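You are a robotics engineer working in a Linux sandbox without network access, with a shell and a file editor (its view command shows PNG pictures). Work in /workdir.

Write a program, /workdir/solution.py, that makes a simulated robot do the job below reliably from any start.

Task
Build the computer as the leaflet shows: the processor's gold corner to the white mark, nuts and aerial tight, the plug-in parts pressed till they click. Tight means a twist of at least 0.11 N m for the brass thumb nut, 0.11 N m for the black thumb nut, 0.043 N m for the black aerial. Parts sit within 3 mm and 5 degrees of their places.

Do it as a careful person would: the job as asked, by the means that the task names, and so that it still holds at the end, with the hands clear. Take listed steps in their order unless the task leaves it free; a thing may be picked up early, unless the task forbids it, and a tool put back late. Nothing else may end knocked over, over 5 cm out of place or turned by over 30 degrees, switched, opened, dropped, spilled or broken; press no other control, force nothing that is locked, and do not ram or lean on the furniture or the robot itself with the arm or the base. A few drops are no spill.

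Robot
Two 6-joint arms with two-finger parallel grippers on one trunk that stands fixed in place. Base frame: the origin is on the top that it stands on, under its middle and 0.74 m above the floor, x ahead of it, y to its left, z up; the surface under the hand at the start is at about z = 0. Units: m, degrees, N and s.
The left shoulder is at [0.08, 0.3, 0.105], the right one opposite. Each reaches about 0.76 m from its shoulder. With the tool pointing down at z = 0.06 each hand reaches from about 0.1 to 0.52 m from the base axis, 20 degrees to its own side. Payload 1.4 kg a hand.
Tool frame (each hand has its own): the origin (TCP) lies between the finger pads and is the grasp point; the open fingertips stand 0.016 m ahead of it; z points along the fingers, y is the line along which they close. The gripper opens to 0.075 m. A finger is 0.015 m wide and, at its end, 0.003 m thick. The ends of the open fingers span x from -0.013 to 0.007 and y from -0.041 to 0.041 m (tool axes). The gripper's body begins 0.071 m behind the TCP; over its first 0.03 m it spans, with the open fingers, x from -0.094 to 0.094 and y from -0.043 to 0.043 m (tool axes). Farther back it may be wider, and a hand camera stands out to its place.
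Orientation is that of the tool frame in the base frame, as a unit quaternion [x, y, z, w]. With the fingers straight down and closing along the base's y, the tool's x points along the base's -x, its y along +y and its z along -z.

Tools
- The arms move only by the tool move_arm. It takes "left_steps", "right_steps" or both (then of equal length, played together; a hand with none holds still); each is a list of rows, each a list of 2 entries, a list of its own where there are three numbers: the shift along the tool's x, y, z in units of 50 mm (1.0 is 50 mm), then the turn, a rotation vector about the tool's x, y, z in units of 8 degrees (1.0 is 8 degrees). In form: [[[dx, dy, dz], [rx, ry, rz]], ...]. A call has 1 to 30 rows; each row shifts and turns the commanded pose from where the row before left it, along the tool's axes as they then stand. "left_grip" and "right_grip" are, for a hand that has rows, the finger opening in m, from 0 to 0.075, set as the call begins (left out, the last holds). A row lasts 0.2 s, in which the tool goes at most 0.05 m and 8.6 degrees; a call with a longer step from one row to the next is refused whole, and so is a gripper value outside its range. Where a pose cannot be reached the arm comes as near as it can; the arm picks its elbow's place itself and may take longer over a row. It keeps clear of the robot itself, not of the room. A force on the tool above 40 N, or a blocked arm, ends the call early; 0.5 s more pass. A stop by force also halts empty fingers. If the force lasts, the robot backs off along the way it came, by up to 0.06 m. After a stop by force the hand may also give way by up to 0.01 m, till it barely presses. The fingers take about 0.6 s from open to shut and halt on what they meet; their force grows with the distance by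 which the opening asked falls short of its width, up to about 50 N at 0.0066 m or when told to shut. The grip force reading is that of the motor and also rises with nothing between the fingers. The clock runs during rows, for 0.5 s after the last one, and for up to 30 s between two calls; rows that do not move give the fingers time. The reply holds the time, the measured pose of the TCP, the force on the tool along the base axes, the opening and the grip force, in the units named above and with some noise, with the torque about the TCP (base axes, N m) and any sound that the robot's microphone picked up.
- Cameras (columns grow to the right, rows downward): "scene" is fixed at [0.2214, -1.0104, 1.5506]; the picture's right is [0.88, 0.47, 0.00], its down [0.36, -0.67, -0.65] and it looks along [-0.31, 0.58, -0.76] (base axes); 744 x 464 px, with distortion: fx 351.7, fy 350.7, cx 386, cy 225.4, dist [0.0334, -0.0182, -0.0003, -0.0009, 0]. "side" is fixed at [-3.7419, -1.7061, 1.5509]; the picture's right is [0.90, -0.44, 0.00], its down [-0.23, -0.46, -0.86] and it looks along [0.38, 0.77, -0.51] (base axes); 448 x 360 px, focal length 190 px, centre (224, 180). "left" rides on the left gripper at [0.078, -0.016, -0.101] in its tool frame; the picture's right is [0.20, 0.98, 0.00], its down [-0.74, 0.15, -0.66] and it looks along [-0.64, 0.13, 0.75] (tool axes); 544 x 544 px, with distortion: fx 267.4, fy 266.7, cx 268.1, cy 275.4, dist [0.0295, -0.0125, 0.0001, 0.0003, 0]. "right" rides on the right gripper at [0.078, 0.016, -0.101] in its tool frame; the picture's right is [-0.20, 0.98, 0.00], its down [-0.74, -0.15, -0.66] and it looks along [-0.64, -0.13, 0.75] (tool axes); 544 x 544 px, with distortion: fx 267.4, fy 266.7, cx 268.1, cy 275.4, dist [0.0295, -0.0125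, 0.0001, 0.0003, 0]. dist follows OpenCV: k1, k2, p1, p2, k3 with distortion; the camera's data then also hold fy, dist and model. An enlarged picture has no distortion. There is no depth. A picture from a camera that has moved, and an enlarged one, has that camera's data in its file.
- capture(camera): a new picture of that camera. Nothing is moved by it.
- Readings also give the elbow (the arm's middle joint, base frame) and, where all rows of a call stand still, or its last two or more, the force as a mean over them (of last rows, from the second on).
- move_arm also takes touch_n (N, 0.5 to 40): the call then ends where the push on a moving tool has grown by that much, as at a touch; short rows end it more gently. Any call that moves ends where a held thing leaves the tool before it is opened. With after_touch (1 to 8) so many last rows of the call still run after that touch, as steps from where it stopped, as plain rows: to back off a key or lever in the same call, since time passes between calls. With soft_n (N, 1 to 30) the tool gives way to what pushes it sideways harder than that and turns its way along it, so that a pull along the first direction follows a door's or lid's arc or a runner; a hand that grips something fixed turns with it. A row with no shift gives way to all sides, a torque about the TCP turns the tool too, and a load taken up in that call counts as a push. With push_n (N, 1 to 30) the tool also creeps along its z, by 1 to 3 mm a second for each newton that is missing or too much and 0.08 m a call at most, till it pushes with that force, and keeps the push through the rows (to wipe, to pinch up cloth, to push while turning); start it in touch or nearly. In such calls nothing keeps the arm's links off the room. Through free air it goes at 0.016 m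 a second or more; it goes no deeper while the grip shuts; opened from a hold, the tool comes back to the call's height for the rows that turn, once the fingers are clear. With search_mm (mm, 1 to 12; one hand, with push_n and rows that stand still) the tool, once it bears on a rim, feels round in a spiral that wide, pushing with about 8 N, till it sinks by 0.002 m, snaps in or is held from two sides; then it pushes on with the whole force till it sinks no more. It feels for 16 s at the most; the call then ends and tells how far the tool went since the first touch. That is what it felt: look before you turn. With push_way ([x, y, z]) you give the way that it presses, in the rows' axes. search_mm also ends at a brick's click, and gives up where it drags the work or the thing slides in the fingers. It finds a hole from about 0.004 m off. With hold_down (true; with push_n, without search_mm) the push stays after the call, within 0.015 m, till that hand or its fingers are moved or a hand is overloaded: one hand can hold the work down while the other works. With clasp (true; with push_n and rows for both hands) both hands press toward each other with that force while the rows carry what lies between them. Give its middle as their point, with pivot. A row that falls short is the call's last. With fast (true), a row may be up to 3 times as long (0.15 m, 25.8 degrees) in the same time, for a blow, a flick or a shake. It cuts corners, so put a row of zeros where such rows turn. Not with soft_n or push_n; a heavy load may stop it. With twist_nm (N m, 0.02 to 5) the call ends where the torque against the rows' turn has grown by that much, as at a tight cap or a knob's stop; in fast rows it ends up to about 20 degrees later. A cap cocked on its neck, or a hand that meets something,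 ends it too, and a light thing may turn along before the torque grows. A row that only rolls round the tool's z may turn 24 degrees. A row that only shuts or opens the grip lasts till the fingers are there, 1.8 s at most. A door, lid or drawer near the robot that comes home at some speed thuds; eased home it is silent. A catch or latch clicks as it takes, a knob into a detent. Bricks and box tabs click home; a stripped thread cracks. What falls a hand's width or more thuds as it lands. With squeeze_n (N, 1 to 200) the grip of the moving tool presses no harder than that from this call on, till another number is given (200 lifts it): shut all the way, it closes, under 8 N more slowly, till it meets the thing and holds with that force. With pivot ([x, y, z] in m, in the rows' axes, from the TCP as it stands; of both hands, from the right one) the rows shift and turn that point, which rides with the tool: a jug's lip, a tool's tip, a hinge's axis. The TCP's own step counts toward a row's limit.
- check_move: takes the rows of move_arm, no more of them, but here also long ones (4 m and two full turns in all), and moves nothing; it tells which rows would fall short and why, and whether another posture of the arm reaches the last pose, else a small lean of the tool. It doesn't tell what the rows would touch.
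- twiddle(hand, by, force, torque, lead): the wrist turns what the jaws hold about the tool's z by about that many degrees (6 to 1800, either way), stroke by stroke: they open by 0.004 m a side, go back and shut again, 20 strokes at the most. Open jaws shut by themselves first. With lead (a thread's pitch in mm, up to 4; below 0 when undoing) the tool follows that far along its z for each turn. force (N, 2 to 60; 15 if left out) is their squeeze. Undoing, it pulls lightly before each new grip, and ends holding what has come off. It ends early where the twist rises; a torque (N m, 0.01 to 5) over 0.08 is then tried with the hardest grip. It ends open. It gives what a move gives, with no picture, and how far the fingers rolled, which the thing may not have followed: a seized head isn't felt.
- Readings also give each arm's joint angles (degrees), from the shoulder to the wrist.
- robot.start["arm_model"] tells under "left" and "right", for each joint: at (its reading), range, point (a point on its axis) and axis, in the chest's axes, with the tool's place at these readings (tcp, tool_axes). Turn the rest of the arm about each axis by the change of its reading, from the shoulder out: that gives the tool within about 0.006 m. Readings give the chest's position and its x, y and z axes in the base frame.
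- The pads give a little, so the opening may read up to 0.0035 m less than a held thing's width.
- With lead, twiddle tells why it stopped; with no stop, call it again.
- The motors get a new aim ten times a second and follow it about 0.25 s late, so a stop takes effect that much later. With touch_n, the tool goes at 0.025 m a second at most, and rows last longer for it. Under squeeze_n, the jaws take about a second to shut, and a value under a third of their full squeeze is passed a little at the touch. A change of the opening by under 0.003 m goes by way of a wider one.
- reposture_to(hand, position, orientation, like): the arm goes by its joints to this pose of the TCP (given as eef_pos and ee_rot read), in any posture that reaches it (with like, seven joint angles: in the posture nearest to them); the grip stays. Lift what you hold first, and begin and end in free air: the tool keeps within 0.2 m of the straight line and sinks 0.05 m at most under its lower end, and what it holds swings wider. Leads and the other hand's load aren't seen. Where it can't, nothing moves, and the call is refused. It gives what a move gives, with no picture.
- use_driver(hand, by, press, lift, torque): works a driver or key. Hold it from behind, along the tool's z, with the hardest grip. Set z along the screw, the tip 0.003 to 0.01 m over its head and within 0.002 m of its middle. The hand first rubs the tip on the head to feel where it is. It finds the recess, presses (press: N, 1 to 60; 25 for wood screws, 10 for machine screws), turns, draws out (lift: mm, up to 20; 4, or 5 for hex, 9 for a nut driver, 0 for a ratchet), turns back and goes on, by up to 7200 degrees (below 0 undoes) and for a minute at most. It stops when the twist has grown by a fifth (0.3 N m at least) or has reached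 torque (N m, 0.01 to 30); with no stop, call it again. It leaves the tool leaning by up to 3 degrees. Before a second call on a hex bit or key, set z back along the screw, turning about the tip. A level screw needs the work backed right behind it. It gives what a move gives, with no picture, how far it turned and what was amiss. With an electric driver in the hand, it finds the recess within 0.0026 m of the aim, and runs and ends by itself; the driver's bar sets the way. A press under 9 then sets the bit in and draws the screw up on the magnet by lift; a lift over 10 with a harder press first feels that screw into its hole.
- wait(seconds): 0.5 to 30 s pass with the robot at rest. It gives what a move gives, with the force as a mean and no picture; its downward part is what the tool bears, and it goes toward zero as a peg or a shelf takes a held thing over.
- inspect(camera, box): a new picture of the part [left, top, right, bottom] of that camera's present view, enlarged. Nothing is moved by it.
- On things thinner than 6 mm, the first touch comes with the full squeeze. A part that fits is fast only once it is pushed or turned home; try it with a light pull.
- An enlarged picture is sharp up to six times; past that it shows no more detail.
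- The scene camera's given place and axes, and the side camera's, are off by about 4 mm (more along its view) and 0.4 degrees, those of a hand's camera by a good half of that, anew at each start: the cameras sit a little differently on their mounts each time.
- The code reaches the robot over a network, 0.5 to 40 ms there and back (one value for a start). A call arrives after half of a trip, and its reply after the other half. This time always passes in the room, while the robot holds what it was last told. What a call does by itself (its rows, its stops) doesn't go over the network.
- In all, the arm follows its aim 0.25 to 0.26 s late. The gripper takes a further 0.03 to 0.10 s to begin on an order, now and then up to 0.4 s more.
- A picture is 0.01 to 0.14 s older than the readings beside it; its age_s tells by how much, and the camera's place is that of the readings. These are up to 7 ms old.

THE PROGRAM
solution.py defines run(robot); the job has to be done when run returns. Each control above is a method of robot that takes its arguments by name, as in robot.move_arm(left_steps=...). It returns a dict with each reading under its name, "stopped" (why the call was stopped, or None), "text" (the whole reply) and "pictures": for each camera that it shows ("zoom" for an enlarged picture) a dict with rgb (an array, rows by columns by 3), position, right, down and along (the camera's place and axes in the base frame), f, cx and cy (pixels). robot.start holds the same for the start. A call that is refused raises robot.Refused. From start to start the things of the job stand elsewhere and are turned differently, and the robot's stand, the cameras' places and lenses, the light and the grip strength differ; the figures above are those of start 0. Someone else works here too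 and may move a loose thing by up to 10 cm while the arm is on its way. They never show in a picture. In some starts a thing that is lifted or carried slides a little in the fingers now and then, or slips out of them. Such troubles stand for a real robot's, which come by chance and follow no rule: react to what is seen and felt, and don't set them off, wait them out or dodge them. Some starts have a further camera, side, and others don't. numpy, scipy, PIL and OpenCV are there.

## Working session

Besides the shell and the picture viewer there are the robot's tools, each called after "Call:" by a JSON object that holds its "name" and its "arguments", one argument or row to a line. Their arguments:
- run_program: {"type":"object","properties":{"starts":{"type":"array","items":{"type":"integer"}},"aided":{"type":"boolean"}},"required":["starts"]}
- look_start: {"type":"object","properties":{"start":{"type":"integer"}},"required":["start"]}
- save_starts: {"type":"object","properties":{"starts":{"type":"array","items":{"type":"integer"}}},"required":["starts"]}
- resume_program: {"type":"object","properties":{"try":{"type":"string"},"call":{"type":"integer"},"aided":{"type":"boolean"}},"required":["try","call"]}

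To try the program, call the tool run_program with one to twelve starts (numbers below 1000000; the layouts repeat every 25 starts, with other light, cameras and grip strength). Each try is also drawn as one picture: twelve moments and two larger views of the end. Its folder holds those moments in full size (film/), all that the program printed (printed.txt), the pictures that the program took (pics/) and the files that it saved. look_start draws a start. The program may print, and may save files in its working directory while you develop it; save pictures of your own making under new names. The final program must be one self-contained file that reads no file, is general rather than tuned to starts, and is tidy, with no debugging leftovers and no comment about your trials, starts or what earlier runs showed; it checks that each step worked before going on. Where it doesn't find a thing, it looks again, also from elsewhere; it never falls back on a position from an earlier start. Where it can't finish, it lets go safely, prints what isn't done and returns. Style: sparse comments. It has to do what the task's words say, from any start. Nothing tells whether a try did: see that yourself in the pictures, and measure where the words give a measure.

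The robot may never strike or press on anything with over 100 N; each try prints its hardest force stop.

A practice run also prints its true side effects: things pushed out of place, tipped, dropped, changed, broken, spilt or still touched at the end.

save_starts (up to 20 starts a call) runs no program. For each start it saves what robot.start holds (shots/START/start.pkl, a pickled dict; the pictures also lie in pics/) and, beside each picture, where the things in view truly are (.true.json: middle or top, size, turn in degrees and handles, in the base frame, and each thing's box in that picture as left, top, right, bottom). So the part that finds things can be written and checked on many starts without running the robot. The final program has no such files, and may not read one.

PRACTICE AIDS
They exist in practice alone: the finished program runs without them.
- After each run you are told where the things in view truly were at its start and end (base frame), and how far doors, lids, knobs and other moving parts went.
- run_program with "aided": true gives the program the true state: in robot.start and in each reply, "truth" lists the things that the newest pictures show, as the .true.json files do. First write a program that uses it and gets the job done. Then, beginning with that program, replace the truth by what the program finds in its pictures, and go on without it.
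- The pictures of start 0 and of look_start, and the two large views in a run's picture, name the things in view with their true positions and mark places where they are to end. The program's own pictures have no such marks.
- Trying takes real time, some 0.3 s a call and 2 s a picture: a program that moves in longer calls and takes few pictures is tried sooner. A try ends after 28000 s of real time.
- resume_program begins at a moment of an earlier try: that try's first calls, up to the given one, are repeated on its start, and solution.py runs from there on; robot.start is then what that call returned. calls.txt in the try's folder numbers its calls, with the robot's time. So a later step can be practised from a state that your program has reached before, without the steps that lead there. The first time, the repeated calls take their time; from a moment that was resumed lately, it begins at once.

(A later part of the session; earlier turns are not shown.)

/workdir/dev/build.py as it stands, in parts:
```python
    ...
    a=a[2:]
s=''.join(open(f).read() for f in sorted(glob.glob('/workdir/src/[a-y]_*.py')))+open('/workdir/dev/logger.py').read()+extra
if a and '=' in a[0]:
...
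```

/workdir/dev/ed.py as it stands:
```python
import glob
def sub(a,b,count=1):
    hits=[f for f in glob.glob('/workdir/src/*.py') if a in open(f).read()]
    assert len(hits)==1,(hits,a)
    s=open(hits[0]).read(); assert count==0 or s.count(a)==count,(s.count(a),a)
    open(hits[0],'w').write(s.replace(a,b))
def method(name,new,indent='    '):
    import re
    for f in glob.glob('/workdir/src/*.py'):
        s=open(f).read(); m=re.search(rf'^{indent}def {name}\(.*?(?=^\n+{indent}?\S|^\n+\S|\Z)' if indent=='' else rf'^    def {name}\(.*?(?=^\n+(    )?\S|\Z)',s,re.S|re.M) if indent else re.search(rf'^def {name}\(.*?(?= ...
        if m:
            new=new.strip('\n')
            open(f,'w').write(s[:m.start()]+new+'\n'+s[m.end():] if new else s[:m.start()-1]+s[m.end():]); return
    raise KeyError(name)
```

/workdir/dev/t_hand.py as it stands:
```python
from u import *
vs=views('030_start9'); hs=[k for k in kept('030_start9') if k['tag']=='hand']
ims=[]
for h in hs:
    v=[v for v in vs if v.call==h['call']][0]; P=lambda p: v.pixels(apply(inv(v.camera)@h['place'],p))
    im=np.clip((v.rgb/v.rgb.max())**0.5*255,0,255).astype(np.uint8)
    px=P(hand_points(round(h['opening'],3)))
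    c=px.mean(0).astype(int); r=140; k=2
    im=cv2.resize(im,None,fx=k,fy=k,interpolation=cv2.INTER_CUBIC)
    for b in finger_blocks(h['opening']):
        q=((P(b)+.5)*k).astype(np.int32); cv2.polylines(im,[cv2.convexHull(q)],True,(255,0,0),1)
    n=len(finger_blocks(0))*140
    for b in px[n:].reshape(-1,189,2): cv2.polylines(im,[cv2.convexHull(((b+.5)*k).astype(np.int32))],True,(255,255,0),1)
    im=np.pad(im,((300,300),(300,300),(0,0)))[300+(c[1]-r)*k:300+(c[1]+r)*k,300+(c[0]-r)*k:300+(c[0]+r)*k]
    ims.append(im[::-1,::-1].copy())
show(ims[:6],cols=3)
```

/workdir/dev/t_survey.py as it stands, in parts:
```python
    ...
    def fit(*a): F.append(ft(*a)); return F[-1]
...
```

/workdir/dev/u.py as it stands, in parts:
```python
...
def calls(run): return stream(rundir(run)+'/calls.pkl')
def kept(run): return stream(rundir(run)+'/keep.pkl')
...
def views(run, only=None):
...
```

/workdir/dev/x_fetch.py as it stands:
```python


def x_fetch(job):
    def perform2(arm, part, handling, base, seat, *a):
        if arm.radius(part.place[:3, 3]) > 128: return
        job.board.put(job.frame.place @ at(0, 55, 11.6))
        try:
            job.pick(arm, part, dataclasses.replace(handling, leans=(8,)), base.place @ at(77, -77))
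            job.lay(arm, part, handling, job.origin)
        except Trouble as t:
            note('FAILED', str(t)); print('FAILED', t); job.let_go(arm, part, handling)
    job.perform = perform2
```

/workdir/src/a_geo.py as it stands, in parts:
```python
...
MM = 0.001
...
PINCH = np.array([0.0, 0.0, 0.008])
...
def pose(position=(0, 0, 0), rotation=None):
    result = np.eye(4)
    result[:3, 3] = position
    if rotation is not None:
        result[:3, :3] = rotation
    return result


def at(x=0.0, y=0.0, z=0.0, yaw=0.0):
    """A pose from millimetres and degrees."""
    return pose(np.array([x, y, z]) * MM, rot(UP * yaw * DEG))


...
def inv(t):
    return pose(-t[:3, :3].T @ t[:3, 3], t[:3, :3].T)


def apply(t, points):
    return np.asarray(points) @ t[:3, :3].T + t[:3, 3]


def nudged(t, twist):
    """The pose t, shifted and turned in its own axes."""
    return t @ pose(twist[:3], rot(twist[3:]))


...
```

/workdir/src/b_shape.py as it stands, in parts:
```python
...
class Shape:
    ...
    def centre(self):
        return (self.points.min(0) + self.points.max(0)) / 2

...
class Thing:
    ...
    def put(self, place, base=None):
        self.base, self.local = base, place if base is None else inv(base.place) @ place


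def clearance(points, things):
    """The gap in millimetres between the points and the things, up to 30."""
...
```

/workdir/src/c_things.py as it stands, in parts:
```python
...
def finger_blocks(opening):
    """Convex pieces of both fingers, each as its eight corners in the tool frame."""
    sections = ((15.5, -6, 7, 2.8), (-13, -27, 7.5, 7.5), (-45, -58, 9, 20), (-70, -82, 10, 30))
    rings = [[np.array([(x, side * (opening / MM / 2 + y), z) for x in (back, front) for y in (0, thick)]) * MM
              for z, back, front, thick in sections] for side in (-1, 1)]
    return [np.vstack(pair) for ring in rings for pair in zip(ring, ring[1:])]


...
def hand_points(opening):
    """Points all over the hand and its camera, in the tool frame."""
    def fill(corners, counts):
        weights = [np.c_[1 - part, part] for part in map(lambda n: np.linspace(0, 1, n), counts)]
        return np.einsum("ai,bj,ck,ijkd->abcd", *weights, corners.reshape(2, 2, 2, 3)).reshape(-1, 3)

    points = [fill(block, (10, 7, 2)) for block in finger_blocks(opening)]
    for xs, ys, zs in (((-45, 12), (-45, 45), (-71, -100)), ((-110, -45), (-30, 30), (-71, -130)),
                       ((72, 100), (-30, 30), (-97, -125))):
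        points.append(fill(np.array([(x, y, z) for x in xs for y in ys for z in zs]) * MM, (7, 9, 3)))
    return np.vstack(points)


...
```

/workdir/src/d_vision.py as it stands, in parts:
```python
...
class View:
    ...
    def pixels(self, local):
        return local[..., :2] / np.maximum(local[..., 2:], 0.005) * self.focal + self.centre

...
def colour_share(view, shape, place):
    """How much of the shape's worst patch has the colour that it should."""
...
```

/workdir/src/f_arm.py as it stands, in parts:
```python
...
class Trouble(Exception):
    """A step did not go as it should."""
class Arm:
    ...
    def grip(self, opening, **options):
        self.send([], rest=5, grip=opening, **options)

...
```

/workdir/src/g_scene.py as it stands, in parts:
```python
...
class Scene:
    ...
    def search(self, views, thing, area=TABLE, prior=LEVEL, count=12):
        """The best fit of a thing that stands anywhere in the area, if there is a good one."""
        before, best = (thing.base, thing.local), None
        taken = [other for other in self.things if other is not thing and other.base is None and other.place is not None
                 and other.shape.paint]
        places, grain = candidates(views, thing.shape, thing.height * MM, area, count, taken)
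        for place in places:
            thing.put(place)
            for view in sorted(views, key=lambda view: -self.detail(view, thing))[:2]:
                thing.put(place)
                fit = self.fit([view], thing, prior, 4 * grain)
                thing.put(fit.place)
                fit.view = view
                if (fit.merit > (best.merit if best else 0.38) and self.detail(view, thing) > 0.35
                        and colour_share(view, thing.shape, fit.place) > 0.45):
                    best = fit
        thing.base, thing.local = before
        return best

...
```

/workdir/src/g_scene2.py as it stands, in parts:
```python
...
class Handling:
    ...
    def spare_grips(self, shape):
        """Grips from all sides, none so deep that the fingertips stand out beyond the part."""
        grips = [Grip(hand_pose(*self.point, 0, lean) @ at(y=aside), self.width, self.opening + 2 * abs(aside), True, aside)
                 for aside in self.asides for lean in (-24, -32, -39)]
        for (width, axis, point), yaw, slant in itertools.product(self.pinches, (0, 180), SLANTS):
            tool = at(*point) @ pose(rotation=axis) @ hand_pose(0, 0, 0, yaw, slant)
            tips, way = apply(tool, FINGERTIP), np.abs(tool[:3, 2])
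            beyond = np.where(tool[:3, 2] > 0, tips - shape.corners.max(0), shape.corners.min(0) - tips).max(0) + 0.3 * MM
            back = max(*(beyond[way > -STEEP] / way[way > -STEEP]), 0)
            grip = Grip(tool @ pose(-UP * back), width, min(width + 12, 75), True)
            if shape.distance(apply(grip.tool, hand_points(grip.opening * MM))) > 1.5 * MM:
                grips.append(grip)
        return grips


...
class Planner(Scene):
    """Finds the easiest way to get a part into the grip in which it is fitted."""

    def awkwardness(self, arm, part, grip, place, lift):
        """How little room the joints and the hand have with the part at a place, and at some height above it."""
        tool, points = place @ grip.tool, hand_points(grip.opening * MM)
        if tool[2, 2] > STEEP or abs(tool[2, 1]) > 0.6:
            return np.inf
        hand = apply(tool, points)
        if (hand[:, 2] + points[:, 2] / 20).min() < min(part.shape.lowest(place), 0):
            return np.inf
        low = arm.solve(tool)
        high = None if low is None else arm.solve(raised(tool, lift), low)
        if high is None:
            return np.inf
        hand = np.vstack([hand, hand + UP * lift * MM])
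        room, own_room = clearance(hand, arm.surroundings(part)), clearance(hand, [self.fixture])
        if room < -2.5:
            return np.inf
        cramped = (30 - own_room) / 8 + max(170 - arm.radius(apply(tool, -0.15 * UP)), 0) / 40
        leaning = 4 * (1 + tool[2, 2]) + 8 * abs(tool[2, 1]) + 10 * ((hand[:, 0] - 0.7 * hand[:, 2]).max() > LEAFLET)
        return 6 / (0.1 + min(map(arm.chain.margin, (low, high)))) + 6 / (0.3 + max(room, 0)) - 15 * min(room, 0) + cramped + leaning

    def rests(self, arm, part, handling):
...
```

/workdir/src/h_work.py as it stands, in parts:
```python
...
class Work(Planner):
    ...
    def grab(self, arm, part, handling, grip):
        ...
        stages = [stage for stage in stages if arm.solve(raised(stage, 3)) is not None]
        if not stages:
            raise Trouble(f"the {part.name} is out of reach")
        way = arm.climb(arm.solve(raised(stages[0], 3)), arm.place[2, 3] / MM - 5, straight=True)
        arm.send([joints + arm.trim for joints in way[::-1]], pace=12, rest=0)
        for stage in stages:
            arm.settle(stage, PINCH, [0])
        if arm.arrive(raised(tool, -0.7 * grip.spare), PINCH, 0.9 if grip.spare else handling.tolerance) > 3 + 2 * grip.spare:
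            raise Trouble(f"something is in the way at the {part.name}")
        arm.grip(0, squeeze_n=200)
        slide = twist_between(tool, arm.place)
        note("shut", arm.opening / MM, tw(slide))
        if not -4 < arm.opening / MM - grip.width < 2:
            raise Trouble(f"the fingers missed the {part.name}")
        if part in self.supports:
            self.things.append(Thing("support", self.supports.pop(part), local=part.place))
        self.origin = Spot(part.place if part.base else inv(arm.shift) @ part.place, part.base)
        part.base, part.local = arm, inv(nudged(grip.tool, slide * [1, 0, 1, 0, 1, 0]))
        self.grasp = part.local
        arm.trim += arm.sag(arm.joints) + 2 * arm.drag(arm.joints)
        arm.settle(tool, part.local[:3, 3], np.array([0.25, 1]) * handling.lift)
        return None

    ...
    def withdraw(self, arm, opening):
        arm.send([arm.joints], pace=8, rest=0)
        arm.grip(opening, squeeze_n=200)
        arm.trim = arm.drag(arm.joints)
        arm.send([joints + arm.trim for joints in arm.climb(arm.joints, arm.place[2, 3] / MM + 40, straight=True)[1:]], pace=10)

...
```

View /workdir/tmp/a.png

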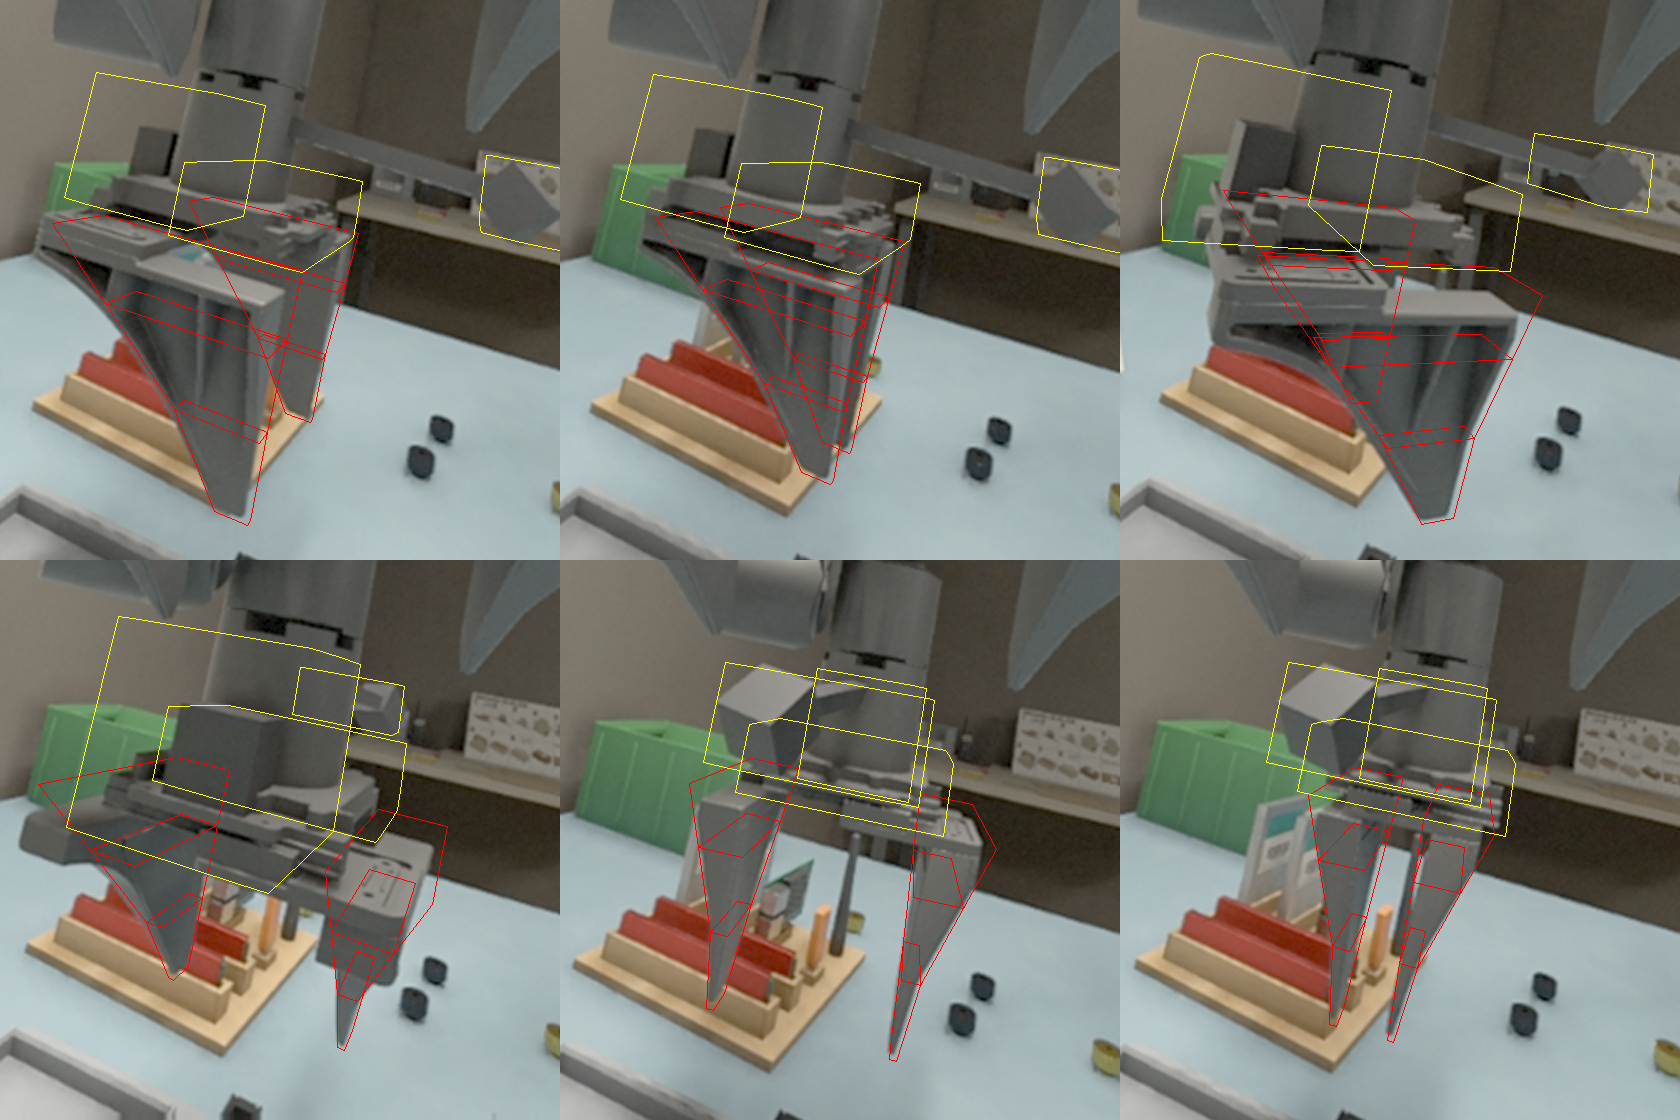

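```bash
cd /workdir && ./py <<'E'
vs=views('030_start9'); hs=[k for k in kept('030_start9') if k['tag']=='hand']
def ray(i,px,py):
    h=hs[i]; v=[v for v in vs if v.call==h['call']][0]; P=lambda p: v.pixels(apply(inv(v.camera)@h['place'],p))
    c=P(hand_points(round(h['opening'],3))).mean(0).astype(int)
    u=np.array([559-px,559-py])/2-.25+c-140
    return P,u
from scipy.optimize import least_squares
def tri2(obs):
    R=[ray(*o[:3])+(np.array([0,o[3] if len(o)>3 else 0,0])*MM,) for o in obs]
    r=least_squares(lambda p: np.concatenate([P((p*MM+d)[None])[0]-u for P,u,d in R]),[-50,40,-50.]); return r.x.round(1),np.abs(r.fun).max().round(1)
print('tip back',tri2([(0,216,511),(2,1423-1120,519),(3,171,975-560)]))
print('heel outer low',tri2([(0,36,258),(2,1218-1120,342),(3,22,845-560)]))
print('heel outer top',tri2([(0,43,222),(2,1224-1120,285),(3,30,812-560)]))
print('heel inner low',tri2([(0,75,237),(2,1208-1120,325),(3,57,863-560)]))
print('front outer top',tri2([(0,268,308),(2,1517-1120,318)]))
for run,pts in (('028_start9',[(240,-318),(228,-379)]),('028_start11',[(196,-368),(256,-357),(181,-225)])):
    C={c[0]:c for c in calls(run)}; o=C[88][3]; T=pose(o['right_eef_pos'],Rotation.from_quat(o['right_ee_rot']).as_matrix())
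    print(run,(apply(T,PINCH)/MM).round(),[(apply(inv(T),np.array([x,y,15])*MM)/MM).round() for x,y in pts])
E
```

```text
tip back (array([  3.6, -13.4,  35.5]), np.float64(32.4))
heel outer low (array([-101.9,  -32.3,  -44.9]), np.float64(53.7))
heel outer top (array([-106.2,  -31.7,  -59.9]), np.float64(49.9))
heel inner low (array([-99.4, -26.6, -47. ]), np.float64(33.6))
front outer top (array([  6.3,  59.8, -60.4]), np.float64(0.9))
028_start9 [ 141. -316.   27.] [array([-79.,  24., -49.]), array([-83., -38., -51.])]
028_start11 [ 149. -305.   33.] [array([-70.,  -9., -31.]), array([-94.,  43., -54.]), array([16., 79., 44.])]
```

```bash
cd /workdir && ./py <<'E'
vs=views('030_start9'); hs=[k for k in kept('030_start9') if k['tag']=='hand']
def ray(i,px,py):
    h=hs[i]; v=[v for v in vs if v.call==h['call']][0]; P=lambda p: v.pixels(apply(inv(v.camera)@h['place'],p))
    c=P(hand_points(round(h['opening'],3))).mean(0).astype(int)
    u=np.array([559-px,559-py])/2-.25+c-140
    return P,u
from scipy.optimize import least_squares
def tri2(obs):
    R=[ray(*o[:3])+(np.array([0,o[3] if len(o)>3 else 0,0])*MM,) for o in obs]
    r=least_squares(lambda p: np.concatenate([P((p*MM+d)[None])[0]-u for P,u,d in R]),[-50,40,-50.]); return r.x.round(1),np.abs(r.fun).max().round(1)
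print('tip back',tri2([(0,216,511),(2,1423-1120,519),(3,341,1046-560)]))
print('heel outer low',tri2([(0,36,258),(2,1218-1120,342),(3,390,950-560)]))
print('heel outer top',tri2([(0,43,222),(2,1224-1120,285),(3,398,917-560)]))
def onplane(i,px,py,y):
    P,u=ray(i,px,py); return least_squares(lambda p:P(np.array([[p[0],y,p[1]]])*MM)[0]-u,[-50,-50.]).x.round(1)
for p in ((216,511),(178,420),(150,365),(120,320),(90,290),(60,270),(38,258)): print(p,onplane(0,*p,38),onplane(0,*p,55))
E
cd dev; sed -i 's/show(ims\[:6\],cols=3)/show([ims[0],ims[6]],cols=2)/' t_hand.py; python t_hand.py
```

```text
tip back (array([-4.9, 38.5, 15.5]), np.float64(1.3))
heel outer low (array([-91. ,  59.2, -56.3]), np.float64(8.1))
heel outer top (array([-93.6,  59.4, -68.1]), np.float64(1.6))
(216, 511) [-5.9 16.9] [-0.   5.4]
(178, 420) [-27.6  -6.2] [-20.  -15.8]
(150, 365) [-44.2 -20.8] [-35.2 -29.2]
(120, 320) [-61.9 -32.7] [-51.5 -40.1]
(90, 290) [-79.2 -39.9] [-67.3 -46.8]
(60, 270) [-96.3 -43.8] [-83.  -50.3]
(38, 258) [-109.   -45.7] [-94.7 -52. ]
```

View /workdir/tmp/a.png

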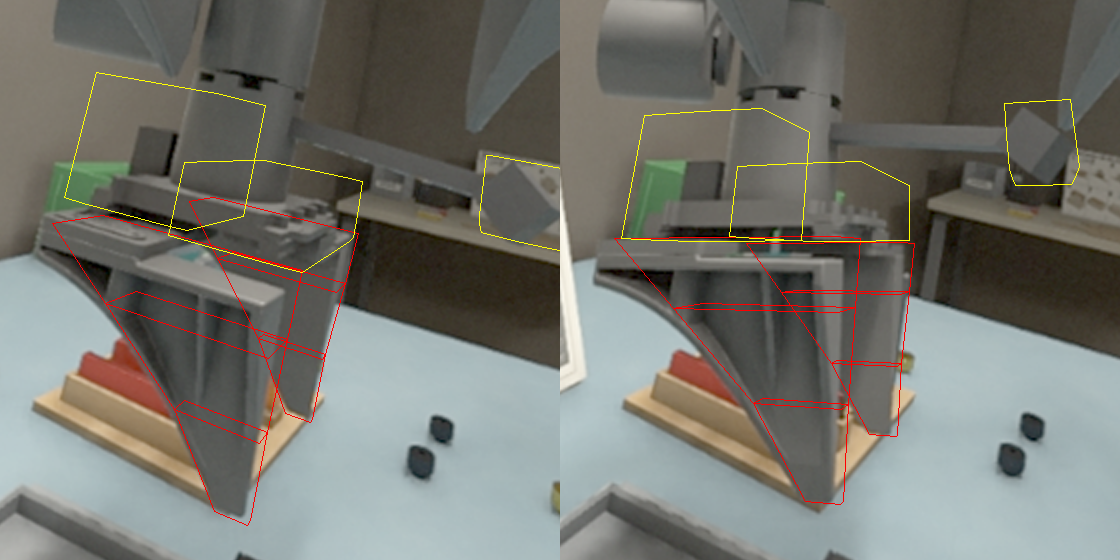

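```bash
cd /workdir && python - <<'E'
import sys; sys.path.insert(0,'/workdir/dev')
from ed import *
sub("sections = ((15.5, -6, 7, 2.8), (-13, -27, 7.5, 7.5), (-45, -58, 9, 20), (-70, -82, 10, 30))","sections = ((15.5, -6, 7, 2.8), (-13, -27, 7.5, 7.5), (-40, -56, 9, 18), (-53, -94, 9.5, 23.5), (-70, -94, 10, 28))")
sub("points = [fill(block, (10, 7, 2)) for block in finger_blocks(opening)]","points = [fill(block, (count, 7, 2)) for block, count in zip(finger_blocks(opening), (10, 8, 8, 4) * 2)]")
sub("""((-45, 12), (-45, 45), (-71, -100)), ((-110, -45), (-30, 30), (-71, -130)),
                       ((72, 100), (-30, 30), (-97, -125))):""","""((-94, 12), (-45, 45), (-71, -90)), ((-94, -15), (-30, 30), (-90, -140)),
                       ((72, 102), (-30, 30), (-95, -127))):""")
sub("tool, points = place @ grip.tool, hand_points(grip.opening * MM)","tool = place @ grip.tool")
sub("        hand = apply(tool, points)\n        if (hand[:, 2] +","        points = np.vstack([hand_points(opening * MM) for opening in np.arange(grip.opening, grip.width, -25)])\n        hand = apply(tool, points)\n        if (hand[:, 2] +")
sub("for lean in (-24, -32, -39)]","for lean in (-22, -27, -32, -38)]")
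sub("inv(nudged(grip.tool, slide * [1, 0, 1, 0, 1, 0]))","inv(nudged(grip.tool @ at(y=-grip.aside), slide * [1, 0, 1, 0, 1, 0]))")
E
grep -n "^def candidates" -A48 src/d_vision.py; grep -n "^def clearance" -A14 src/b_shape.py; grep -n "def mask_hand" -A14 src/d_vision.py; cat dev/t_survey.py
```

```text
191:def candidates(views, shape, height, area, count, taken):
192-    """Upright poses in the area at which the shape agrees best with the views, and their grain in millimetres."""
193-    radius = np.linalg.norm(shape.points[:, :2], axis=1).max()
194-    cell = max(radius / 25, 1.2 * MM)
195-    keep = np.flatnonzero((np.abs(shape.tangents[:, 2]) < 0.1) & ~shape.hides(9 * UP, shape.points, -0.01 * MM))
196-    keep = keep[np.unique(np.round(shape.points[keep] / cell / 2.5), axis=0, return_index=True)[1]]
197-    warm = np.vstack([np.zeros((0, 3))] + [patch[::3] for colour, patch in shape.paint if colour == "warm"])
198-    points = np.vstack([shape.points[keep], warm])
199-    angles = np.arctan2(shape.tangents[keep, 1], shape.tangents[keep, 0]) / DEG
200-    levels = np.round(points[:, 2] / cell)
201-    common = sorted(set(levels), key=lambda level: -np.sum(levels == level))[:2]
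202-    chosen = np.flatnonzero(np.isin(levels, common))
203-    chosen = evenly(chosen, min(len(chosen), 100))
204-    rim = int(radius / cell) + 2
205-    corner, inner = area[0] - rim * cell, np.ceil((area[1] - area[0]) / cell).astype(int)
206-    maps = {level: evidence(views, height + points[levels == level, 2].mean(), corner, cell, tuple(inner + 2 * rim))
207-            for level in common}
208-    free = np.ones(inner, np.float32)
209-    for thing in taken:
210-        cells = (apply(thing.place, thing.shape.points)[:, :2] - area[0]) / cell
211-        cv2.fillConvexPoly(free, cv2.convexHull(cells[:, ::-1].astype(np.int32)), 0)
212-    peaks = []
213-    for yaw in range(0, 360 if radius > 15 * MM else 1, 5):
214-        cells = np.round(points @ rot(UP * yaw * DEG).T / cell).astype(int) + rim
215-        ways = np.r_[np.round((angles + yaw) / 22.5) % 8, np.full(len(warm), 8)].astype(int)
216-        score = np.zeros(inner, np.float32)
217-        for (i, j, _), way, level in zip(cells[chosen], ways[chosen], levels[chosen]):
218-            score += maps[level][way, i:i + inner[0], j:j + inner[1]]
219-        score *= free
220-        for _ in range(count):
221-            i, j = np.unravel_index(score.argmax(), score.shape)
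222-            peaks.append((score[i, j], area[0] + np.array([i, j]) * cell, yaw))
223-            score[max(i - 5, 0):i + 6, max(j - 5, 0):j + 6] = 0
224-    best = []
225-    for _, spot, yaw in sorted(peaks, key=lambda peak: -peak[0]):
226-        if len(best) < count and all(np.linalg.norm(spot - other) > 4 * cell or abs(wrap(yaw - angle)) > 20 for other, angle in best):
227-            best.append((spot, yaw))
228-    return [at(*spot / MM, height / MM, yaw) for spot, yaw in best], cell / MM
191:def clearance(points, things):
192-    """The gap in millimetres between the points and the things, up to 30."""
193-    nearest = 30 * MM
194-    for thing in things:
195-        local = apply(inv(thing.place), points)
196-        low, high = thing.shape.points.min(0), thing.shape.points.max(0)
197-        local = local[np.all((local > low - abs(nearest)) & (local < high + abs(nearest)), axis=1)]
198-        if len(local):
199-            nearest = min(nearest, thing.shape.distance(local))
200-    return nearest / MM
26:    def mask_hand(self, mount, opening):
27-        hand = np.zeros_like(self.clear)
28-        for block in finger_blocks(opening):
29-            cv2.fillConvexPoly(hand, cv2.convexHull(self.pixels(apply(inv(mount), block)).astype(np.int32)), 1)
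30-        hand[max(0, int(self.centre[1] + 0.36 * self.focal[1])):] = 1
31-        size = 2 * int(3 + self.focal[0] / 200) + 1
32-        self.clear[cv2.dilate(hand, cv2.getStructuringElement(cv2.MORPH_ELLIPSE, (size, size))) > 0] = 0
33-
34-    def pixels(self, local):
35-        return local[..., :2] / np.maximum(local[..., 2:], 0.005) * self.focal + self.centre
36-
37-    def project(self, points):
38-        return self.pixels(apply(inv(self.camera), points))
39-
40-    def shows(self, pixels):
from u import *
import sys,time
for run in sys.argv[1:]:
    r=Replay(run); sc=Scene(r); out=[]; S=sc.search; F=[]; ft=sc.fit
    def fit(*a): F.append(ft(*a)); return F[-1]
    sc.fit=fit
    def search(views,thing,*a,**k):
        F.clear(); f=S(views,thing,*a,**k)
        if thing.name=='frame': out.append('F' if f and f.share>.75 else '.'); return f
        T=[P for n,d in r.truth.items() if all(w in n for w in thing.name.split()) for P in d.values()]
        out.append(f' {thing.name[:5]} '+(f'{min(np.linalg.norm((f.place-P)[:2,3]) for P in T)/MM:.0f}/{f.merit:.2f}/{max([0]+[g.merit for g in F if g.view and g.view.detail(thing.shape,g.place,[o for o in sc.things if o.place is not None and o is not thing and o.base is not thing])>.35 and colour_share(g.view,thing.shape,g.place)>.45 and min(np.linalg.norm((g.place-P)[:2,3]) for P in T)>.012]):.2f}' if f else 'MISSING')); return f
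    sc.search=search; t=time.time(); sc.survey(); print(run,''.join(out),round(time.time()-t))
```

```bash
cd /workdir && python - <<'E'
import sys; sys.path.insert(0,'/workdir/dev')
from ed import *
sub("""                        and colour_share(view, thing.shape, fit.place) > 0.45):""","""                        and colour_share(view, thing.shape, fit.place) > 0.45
                        and clearance(apply(fit.place, thing.shape.centre[None]), taken) > 3):""")
E
cd dev; (timeout 500 python t_survey.py 028_start11 028_start9 028_start0 028_start3 028_start7 > ../tmp/s1.txt 2>&1 &  timeout 500 python t_survey.py 028_start8 028_start20 028_start22 028_start24 030_start9 > ../tmp/s2.txt 2>&1; wait); tail -n 5 ../tmp/s1.txt ../tmp/s2.txt | cut -c1-250
```

```text
==> ../tmp/s1.txt <==
found brass nut 1.0 [131.27, -353.53, -0.25, -0.02, -0.02, 0.0]
found brass nut 1.0 [164.64, -244.28, -0.99, 0.06, -0.14, 0.0]
found black nut 0.84 [192.57, -347.47, -0.42, -0.0, -0.0, -0.0]
found black nut 0.83 [278.2, -398.81, -0.5, -0.01, -0.0, 0.0]
028_start7 FF main  8/0.71/0.27 parts 1/0.60/0.36 power 3/0.83/0.37 heat  7/0.66/0.13 fan 8/0.80/0.46 proce 11/0.78/0.60 brass 4/1.00/0.49 brass 1/1.00/0.49 black 2/0.84/0.44 black 1/0.83/0.63 36

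==> ../tmp/s2.txt <==
found brass nut 0.98 [133.58, -337.32, 0.99, -0.02, 0.01, -0.0]
found brass nut 0.77 [358.19, -419.17, 0.03, -0.03, -0.01, 0.0]
found black nut 0.87 [228.84, -379.58, -0.72, 0.0, 0.02, -0.0]
found black nut 0.82 [240.56, -318.35, -1.17, -0.0, -0.01, 0.0]
030_start9 FF main  1/0.73/0.31 parts 2/0.67/0.29 power 4/0.82/0.17 heat  2/0.65/0.21 fan 3/0.72/0.39 proce 4/0.72/0.00 brass 2/0.98/0.34 brass 1/0.77/0.34 black 1/0.87/0.22 black 1/0.82/0.22 36
```

```bash
cd /workdir && grep -h "_start" tmp/s1.txt tmp/s2.txt | cut -c1-260; grep -h "found.*None" runs/02[2-8]_*/log.txt | cut -d' ' -f2- | sort | uniq -c; ls -d runs/02[2-8]_* | wc -l; grep -l "found.*None" runs/02[2-8]_*/log.txt
```

```text
028_start11 FF main  3/0.71/0.31 parts 2/0.51/0.27 power 1/0.80/0.35 heat  2/0.70/0.24 fan 2/0.73/0.45 proce 3/0.69/0.00 brass 2/0.73/0.44 brass 2/0.72/0.44 black 1/0.82/0.57 black 2/0.78/0.57 37
028_start9 FF main  1/0.71/0.31 parts 2/0.71/0.35 power 3/0.81/0.18 heat  1/0.67/0.00 fan 2/0.72/0.37 proce 2/0.71/0.00 brass 3/0.98/0.00 brass 1/0.75/0.33 black 2/0.84/0.24 black 1/0.83/0.37 39
028_start0 FF main  5/0.71/0.30 parts 1/0.51/0.34 power 1/0.80/0.00 heat  3/0.75/0.08 fan 4/0.71/0.33 proce 8/0.68/0.00 brass 2/0.97/0.31 brass 1/0.97/0.31 black 1/0.86/0.61 black 1/0.83/0.61 38
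028_start3 FF main  4/0.72/0.30 parts 2/0.71/0.45 power 5/0.84/0.00 heat  4/0.68/0.14 fan 5/0.72/0.38 proce 5/0.55/0.51 brass 6/1.00/0.40 brass 5/0.83/0.40 black 3/0.86/0.50 black 4/0.81/0.50 39
028_start7 FF main  8/0.71/0.27 parts 1/0.60/0.36 power 3/0.83/0.37 heat  7/0.66/0.13 fan 8/0.80/0.46 proce 11/0.78/0.60 brass 4/1.00/0.49 brass 1/1.00/0.49 black 2/0.84/0.44 black 1/0.83/0.63 36
028_start8 FF main  1/0.70/0.35 parts 2/0.78/0.38 power 4/0.71/0.29 heat  1/0.59/0.28 fan 1/0.69/0.44 proce 2/0.68/0.00 brass 5/1.00/0.39 brass 1/0.79/0.39 black 3/0.82/0.45 black 2/0.81/0.45 37
028_start20 FF main  1/0.71/0.29 parts 1/0.64/0.35 power 4/0.82/0.31 heat  2/0.68/0.00 fan 2/0.72/0.00 proce 0/0.67/0.00 brass 4/1.00/0.38 brass 2/0.97/0.38 black 4/0.86/0.52 black 4/0.72/0.52 38
028_start22 FF main  1/0.71/0.30 parts 1/0.67/0.29 power 5/0.83/0.00 heat  2/0.69/0.00 fan 3/0.73/0.23 proce 2/0.53/0.38 brass 1/0.83/0.42 brass 2/0.71/0.42 black 1/0.85/0.41 black 1/0.85/0.63 38
028_start24 FF main  1/0.72/0.31 parts 2/0.74/0.35 power 2/0.78/0.00 heat  3/0.69/0.00 fan 3/0.65/0.35 proce 3/0.75/0.19 brass 1/0.85/0.41 brass 1/0.85/0.41 black 0/0.82/0.48 black 2/0.78/0.48 37
030_start9 FF main  1/0.73/0.31 parts 2/0.67/0.29 power 4/0.82/0.17 heat  2/0.65/0.21 fan 3/0.72/0.39 proce 4/0.72/0.00 brass 2/0.98/0.34 brass 1/0.77/0.34 black 1/0.87/0.22 black 1/0.82/0.22 36
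64
```

```bash
cd /workdir && grep -B3 "028_start11" tmp/s1.txt | cut -c1-120; sed -n '/    def distance/,/^$/p' src/b_shape.py
```

```text
found brass nut 0.72 [129.79, -324.7, -0.11, -0.12, 0.01, -0.0]
found black nut 0.82 [256.31, -359.42, -1.29, -0.01, -0.01, -0.0]
found black nut 0.78 [182.46, -225.59, -0.1, -0.02, 0.03, 0.0]
028_start11 FF main  3/0.71/0.31 parts 2/0.51/0.27 power 1/0.80/0.35 heat  2/0.70/0.24 fan 2/0.73/0.45 proce 3/0.69/0.00
    def distance(self, points):
        """How far the nearest of the points is from the solids."""
        nearest = 1.0
        for low, high in self.boxes:
            nearest = min(nearest, gap(np.maximum(low - points, points - high)))
        for x, y, radius, z0, z1 in self.rods:
            aside = np.hypot(points[:, 0] - x, points[:, 1] - y) - radius
            nearest = min(nearest, gap(np.c_[aside, np.maximum(z0 - points[:, 2], points[:, 2] - z1)]))
        return nearest
```

```bash
cd /workdir && python - <<'E'
import sys; sys.path.insert(0,'/workdir/dev')
from ed import *
sub('''    """Finds the easiest way to get a part into the grip in which it is fitted."""
''','''    """Finds the easiest way to get a part into the grip in which it is fitted."""

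    def __init__(self, robot):
        super().__init__(robot)
        self.balked = []
''')
sub("""        return 6 / (0.1 + min(map(arm.chain.margin, (low, high)))) + 6 / (0.3 + max(room, 0)) - 15 * min(room, 0) + cramped + leaning
""","""        tight = 6 / (0.1 + min(map(arm.chain.margin, (low, high)))) + 6 / (0.3 + max(room, 0)) - 15 * min(room, 0)
        tried = 25 * sum(np.abs(apply(other - tool, points)).max() < 40 * MM for other in self.balked)
        return tight + cramped + leaning + tried
""")
sub("""            raise Trouble(f"something is in the way at the {part.name}")""","""            self.balked.append(tool)
            raise Trouble(f"something is in the way at the {part.name}")""")
sub("""            raise Trouble(f"the fingers missed the {part.name}")""","""            self.balked.append(tool)
            self.withdraw(arm, grip.opening)
            return part""")
E
cat src/i_screw.py | sed -n 1,145p; python dev/build.py --x dev/x_fetch.py x_fetch nut_B
```

```text
# ---------------------------------------------------------------- screwing

PITCH = 0.7
LIGHT_SQUEEZE = 14


class Stud:
    """A hand that turns a round part on an upright stud, stroke by stroke, between two yaws."""

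    def __init__(self, arm, handling, seat, grip, yaws):
        self.arm, self.handling, self.seat, self.grip = arm, handling, seat, grip
        self.first, self.last = yaws[0], yaws[-1]
        self.height = 1.5
        self.trims = {}

    def tool(self, yaw):
        return self.seat @ at(z=self.height, yaw=yaw) @ self.grip

    def yaw(self):
        middle = (self.first + self.last) / 2
        return middle + wrap(yaw_of(inv(self.seat) @ self.arm.place @ inv(self.grip)) - middle)

    def swing(self, yaw, squeeze):
        """Shuts the fingers with a force, or with 0 opens them, and turns to a yaw; returns how far clockwise that was."""
        arm, start = self.arm, self.yaw()
        stations = [arm.command]
        for between in np.linspace(start, yaw, int(abs(start - yaw) / 18) + 2)[1:]:
            joints = arm.solve(self.tool(between), stations[-1])
            if joints is None:
                raise Trouble(f"the {arm.side} arm cannot turn that far")
            stations.append(joints + arm.trim)
        arm.send(stations, rest=1, grip=0 if squeeze else self.handling.opening, squeeze_n=squeeze or 200, fast=True)
        return start - self.yaw()

    def stroke(self, yaw, squeeze):
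        """A swing with the trim that suits its direction, which is learnt while the fingers are open."""
        arm, clockwise = self.arm, yaw < self.yaw()
        arm.trim = self.trims.get(clockwise, arm.trim)
        turned = self.swing(yaw, squeeze)
        note("  stroke", turned, (apply(arm.place, PINCH) - apply(self.tool(yaw), PINCH)) / MM, arm.opening / MM, arm.force, arm.torque @ arm.place[:3, 2])
        if not squeeze and abs(self.yaw() - yaw) < 4 and np.abs(arm.steer(self.tool(yaw), PINCH)).max() > 2:
            arm.arrive(self.tool(yaw), PINCH, 2)
        self.trims[clockwise] = arm.trim
        return turned

    def effort(self):
        arm = self.arm
        by_lag = 0.87 * STIFFNESS[5] * (arm.command - arm.joints)[5]
        return (by_lag - arm.torque @ arm.place[:3, 2]) / 2 / -self.grip[2, 2]

    def tighten(self):
        """Tries the part with a hard grip, in small steps while it resists; tells whether it is tight."""
        idle, twists = [], []
        for yaw in self.first - np.array([3, 5]):
            self.swing(yaw, 0)
            idle.append(self.effort())
        for yaw in np.arange(self.first - 9, self.last, -4):
            self.swing(yaw, self.handling.squeeze)
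            twists.append(self.effort() - np.mean(idle))
            if len(twists) > 3 and (min(twists[-3:]) > self.handling.twist or np.mean(twists[-3:]) < 0.06):
                break
        note("tighten", np.array(idle), np.array(twists), self.arm.opening / MM)
        if self.arm.opening / MM < self.handling.width / 2:
            raise Trouble("there is nothing on the stud")
        return min(twists[-3:]) > self.handling.twist

    def run_down(self, left):
        """Turns a part home, some degrees away, with a grip that slips before the thread is strained; tells whether it got tight."""
        turned, trial = 0, left + 90
        while turned < left + 7 * 360:
            height = 1.5 + PITCH * max(left - turned - 540, 0) / 360
            self.height = height - 2 * (turned < left / 6)
            turned += max(self.stroke(self.last, LIGHT_SQUEEZE), 20)
            self.height = height
            self.stroke(self.first, 0)
            if turned > trial:
                self.watch(round(turned))
                if self.tighten():
                    return True
                trial = turned + 180
        return False

    def slacken(self, angle):
        count = int(angle / (self.first - self.last)) + 1
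        for _ in range(count):
            self.stroke(self.last, 0)
            self.stroke(self.last + angle / count, 200)


class Screwing(Work):
    def arc(self, arm, part, handling, grip, seat):
        """The longest run of yaws through which the hand can turn the part on its seat, clockwise."""
        def reaches(yaw, height):
            joints = arm.solve(seat @ at(z=height, yaw=yaw) @ grip)
            return joints is not None and arm.chain.margin(joints) > 2.5

        points, things, runs = hand_points(handling.opening * MM), arm.surroundings(part), [[]]
        for yaw in arm.bearing(seat[:3, 3]) - yaw_of(seat) + np.arange(110, -111, -10):
            if reaches(yaw, 8) and clearance(apply(seat @ at(z=2, yaw=yaw) @ grip, points), things) > 3:
                runs[-1].append(yaw)
            else:
                runs.append([])
        yaws = max(runs, key=len)
        return yaws if len(yaws) > 3 and reaches(yaws[len(yaws) // 3], handling.rise + 9) else []

    def stud(self, arm, part, handling, seat):
        """Chooses the hand's lean for a stud; returns it with the stud and the yaw at which to come down."""
        arcs = {lean: self.arc(arm, part, handling, hand_pose(*handling.point, 0, lean), seat) for lean in handling.leans}
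        note("arcs", [(round(a[0]), round(a[-1])) if a else None for a in arcs.values()])
        lean = max(arcs, key=lambda lean: arcs[lean] and len(arcs[lean]) + 30 * np.cos(lean * DEG) or 0)
        if not arcs[lean]:
            raise Trouble(f"there is no room to turn the {part.name}")
        return lean, Stud(arm, handling, seat, hand_pose(*handling.point, 0, lean), arcs[lean]), arcs[lean][len(arcs[lean]) // 3]

    def screw(self, arm, part, handling, base, seat, slack=0):
        """Sets a part on its stud, unless it is there already, tightens it and turns it back by slack."""
        seat = base.place @ seat
        lean, stud, yaw = self.stud(arm, part, handling, seat)
        stud.watch = lambda tag="": (arm.look(apply(seat, part.shape.points)), truth(self, part, tag))
        if part.base is base:
            tool = stud.tool(yaw)
            arm.travel(raised(tool, 45), grip=handling.opening)
            self.align(arm, [arm.look()], base)
            arm.settle(tool, PINCH, [height for height in (24, 19, 12, 6, 2, 0) if arm.solve(raised(tool, height + 3)) is not None])
            left = 0
        else:
            self.pick(arm, part, dataclasses.replace(handling, leans=(lean,)), seat)
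            for tool, point in self.offers(arm, part, handling, base, seat @ at(yaw=yaw)):
                arm.settle(tool, point, np.r_[np.arange(arm.above(tool, point) - 3, 0, -3), 0], free=False)
                if arm.press(tool, point, 2.5) < handling.rise - 5:
                    break
            part.put(seat, base)
            left = 360 * handling.turns
            stud.watch()
        if not stud.run_down(left):
            raise Trouble(f"the {part.name} does not get tight")
        if slack:
            stud.watch("tight")
            stud.slacken(slack)
        self.withdraw(arm, handling.opening)
        if not self.sits(arm, part, seat):
            note("DOUBT")
            print(f"The {part.name} is tight, but may not be all the way down.")
```

```bash
cd /workdir && python - <<'E'
import sys; sys.path.insert(0,'/workdir/dev')
from ed import *
sub("""            self.balked.append(tool)
            self.withdraw(arm, grip.opening)
            return part""","""            self.balked.append(tool)
            if part.base is None and part not in self.supports:
                part.put(None)
            raise Trouble(f"the fingers missed the {part.name}")""")
E
python dev/build.py --x dev/x_fetch.py x_fetch nut_B
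```

```text
(no output)
```

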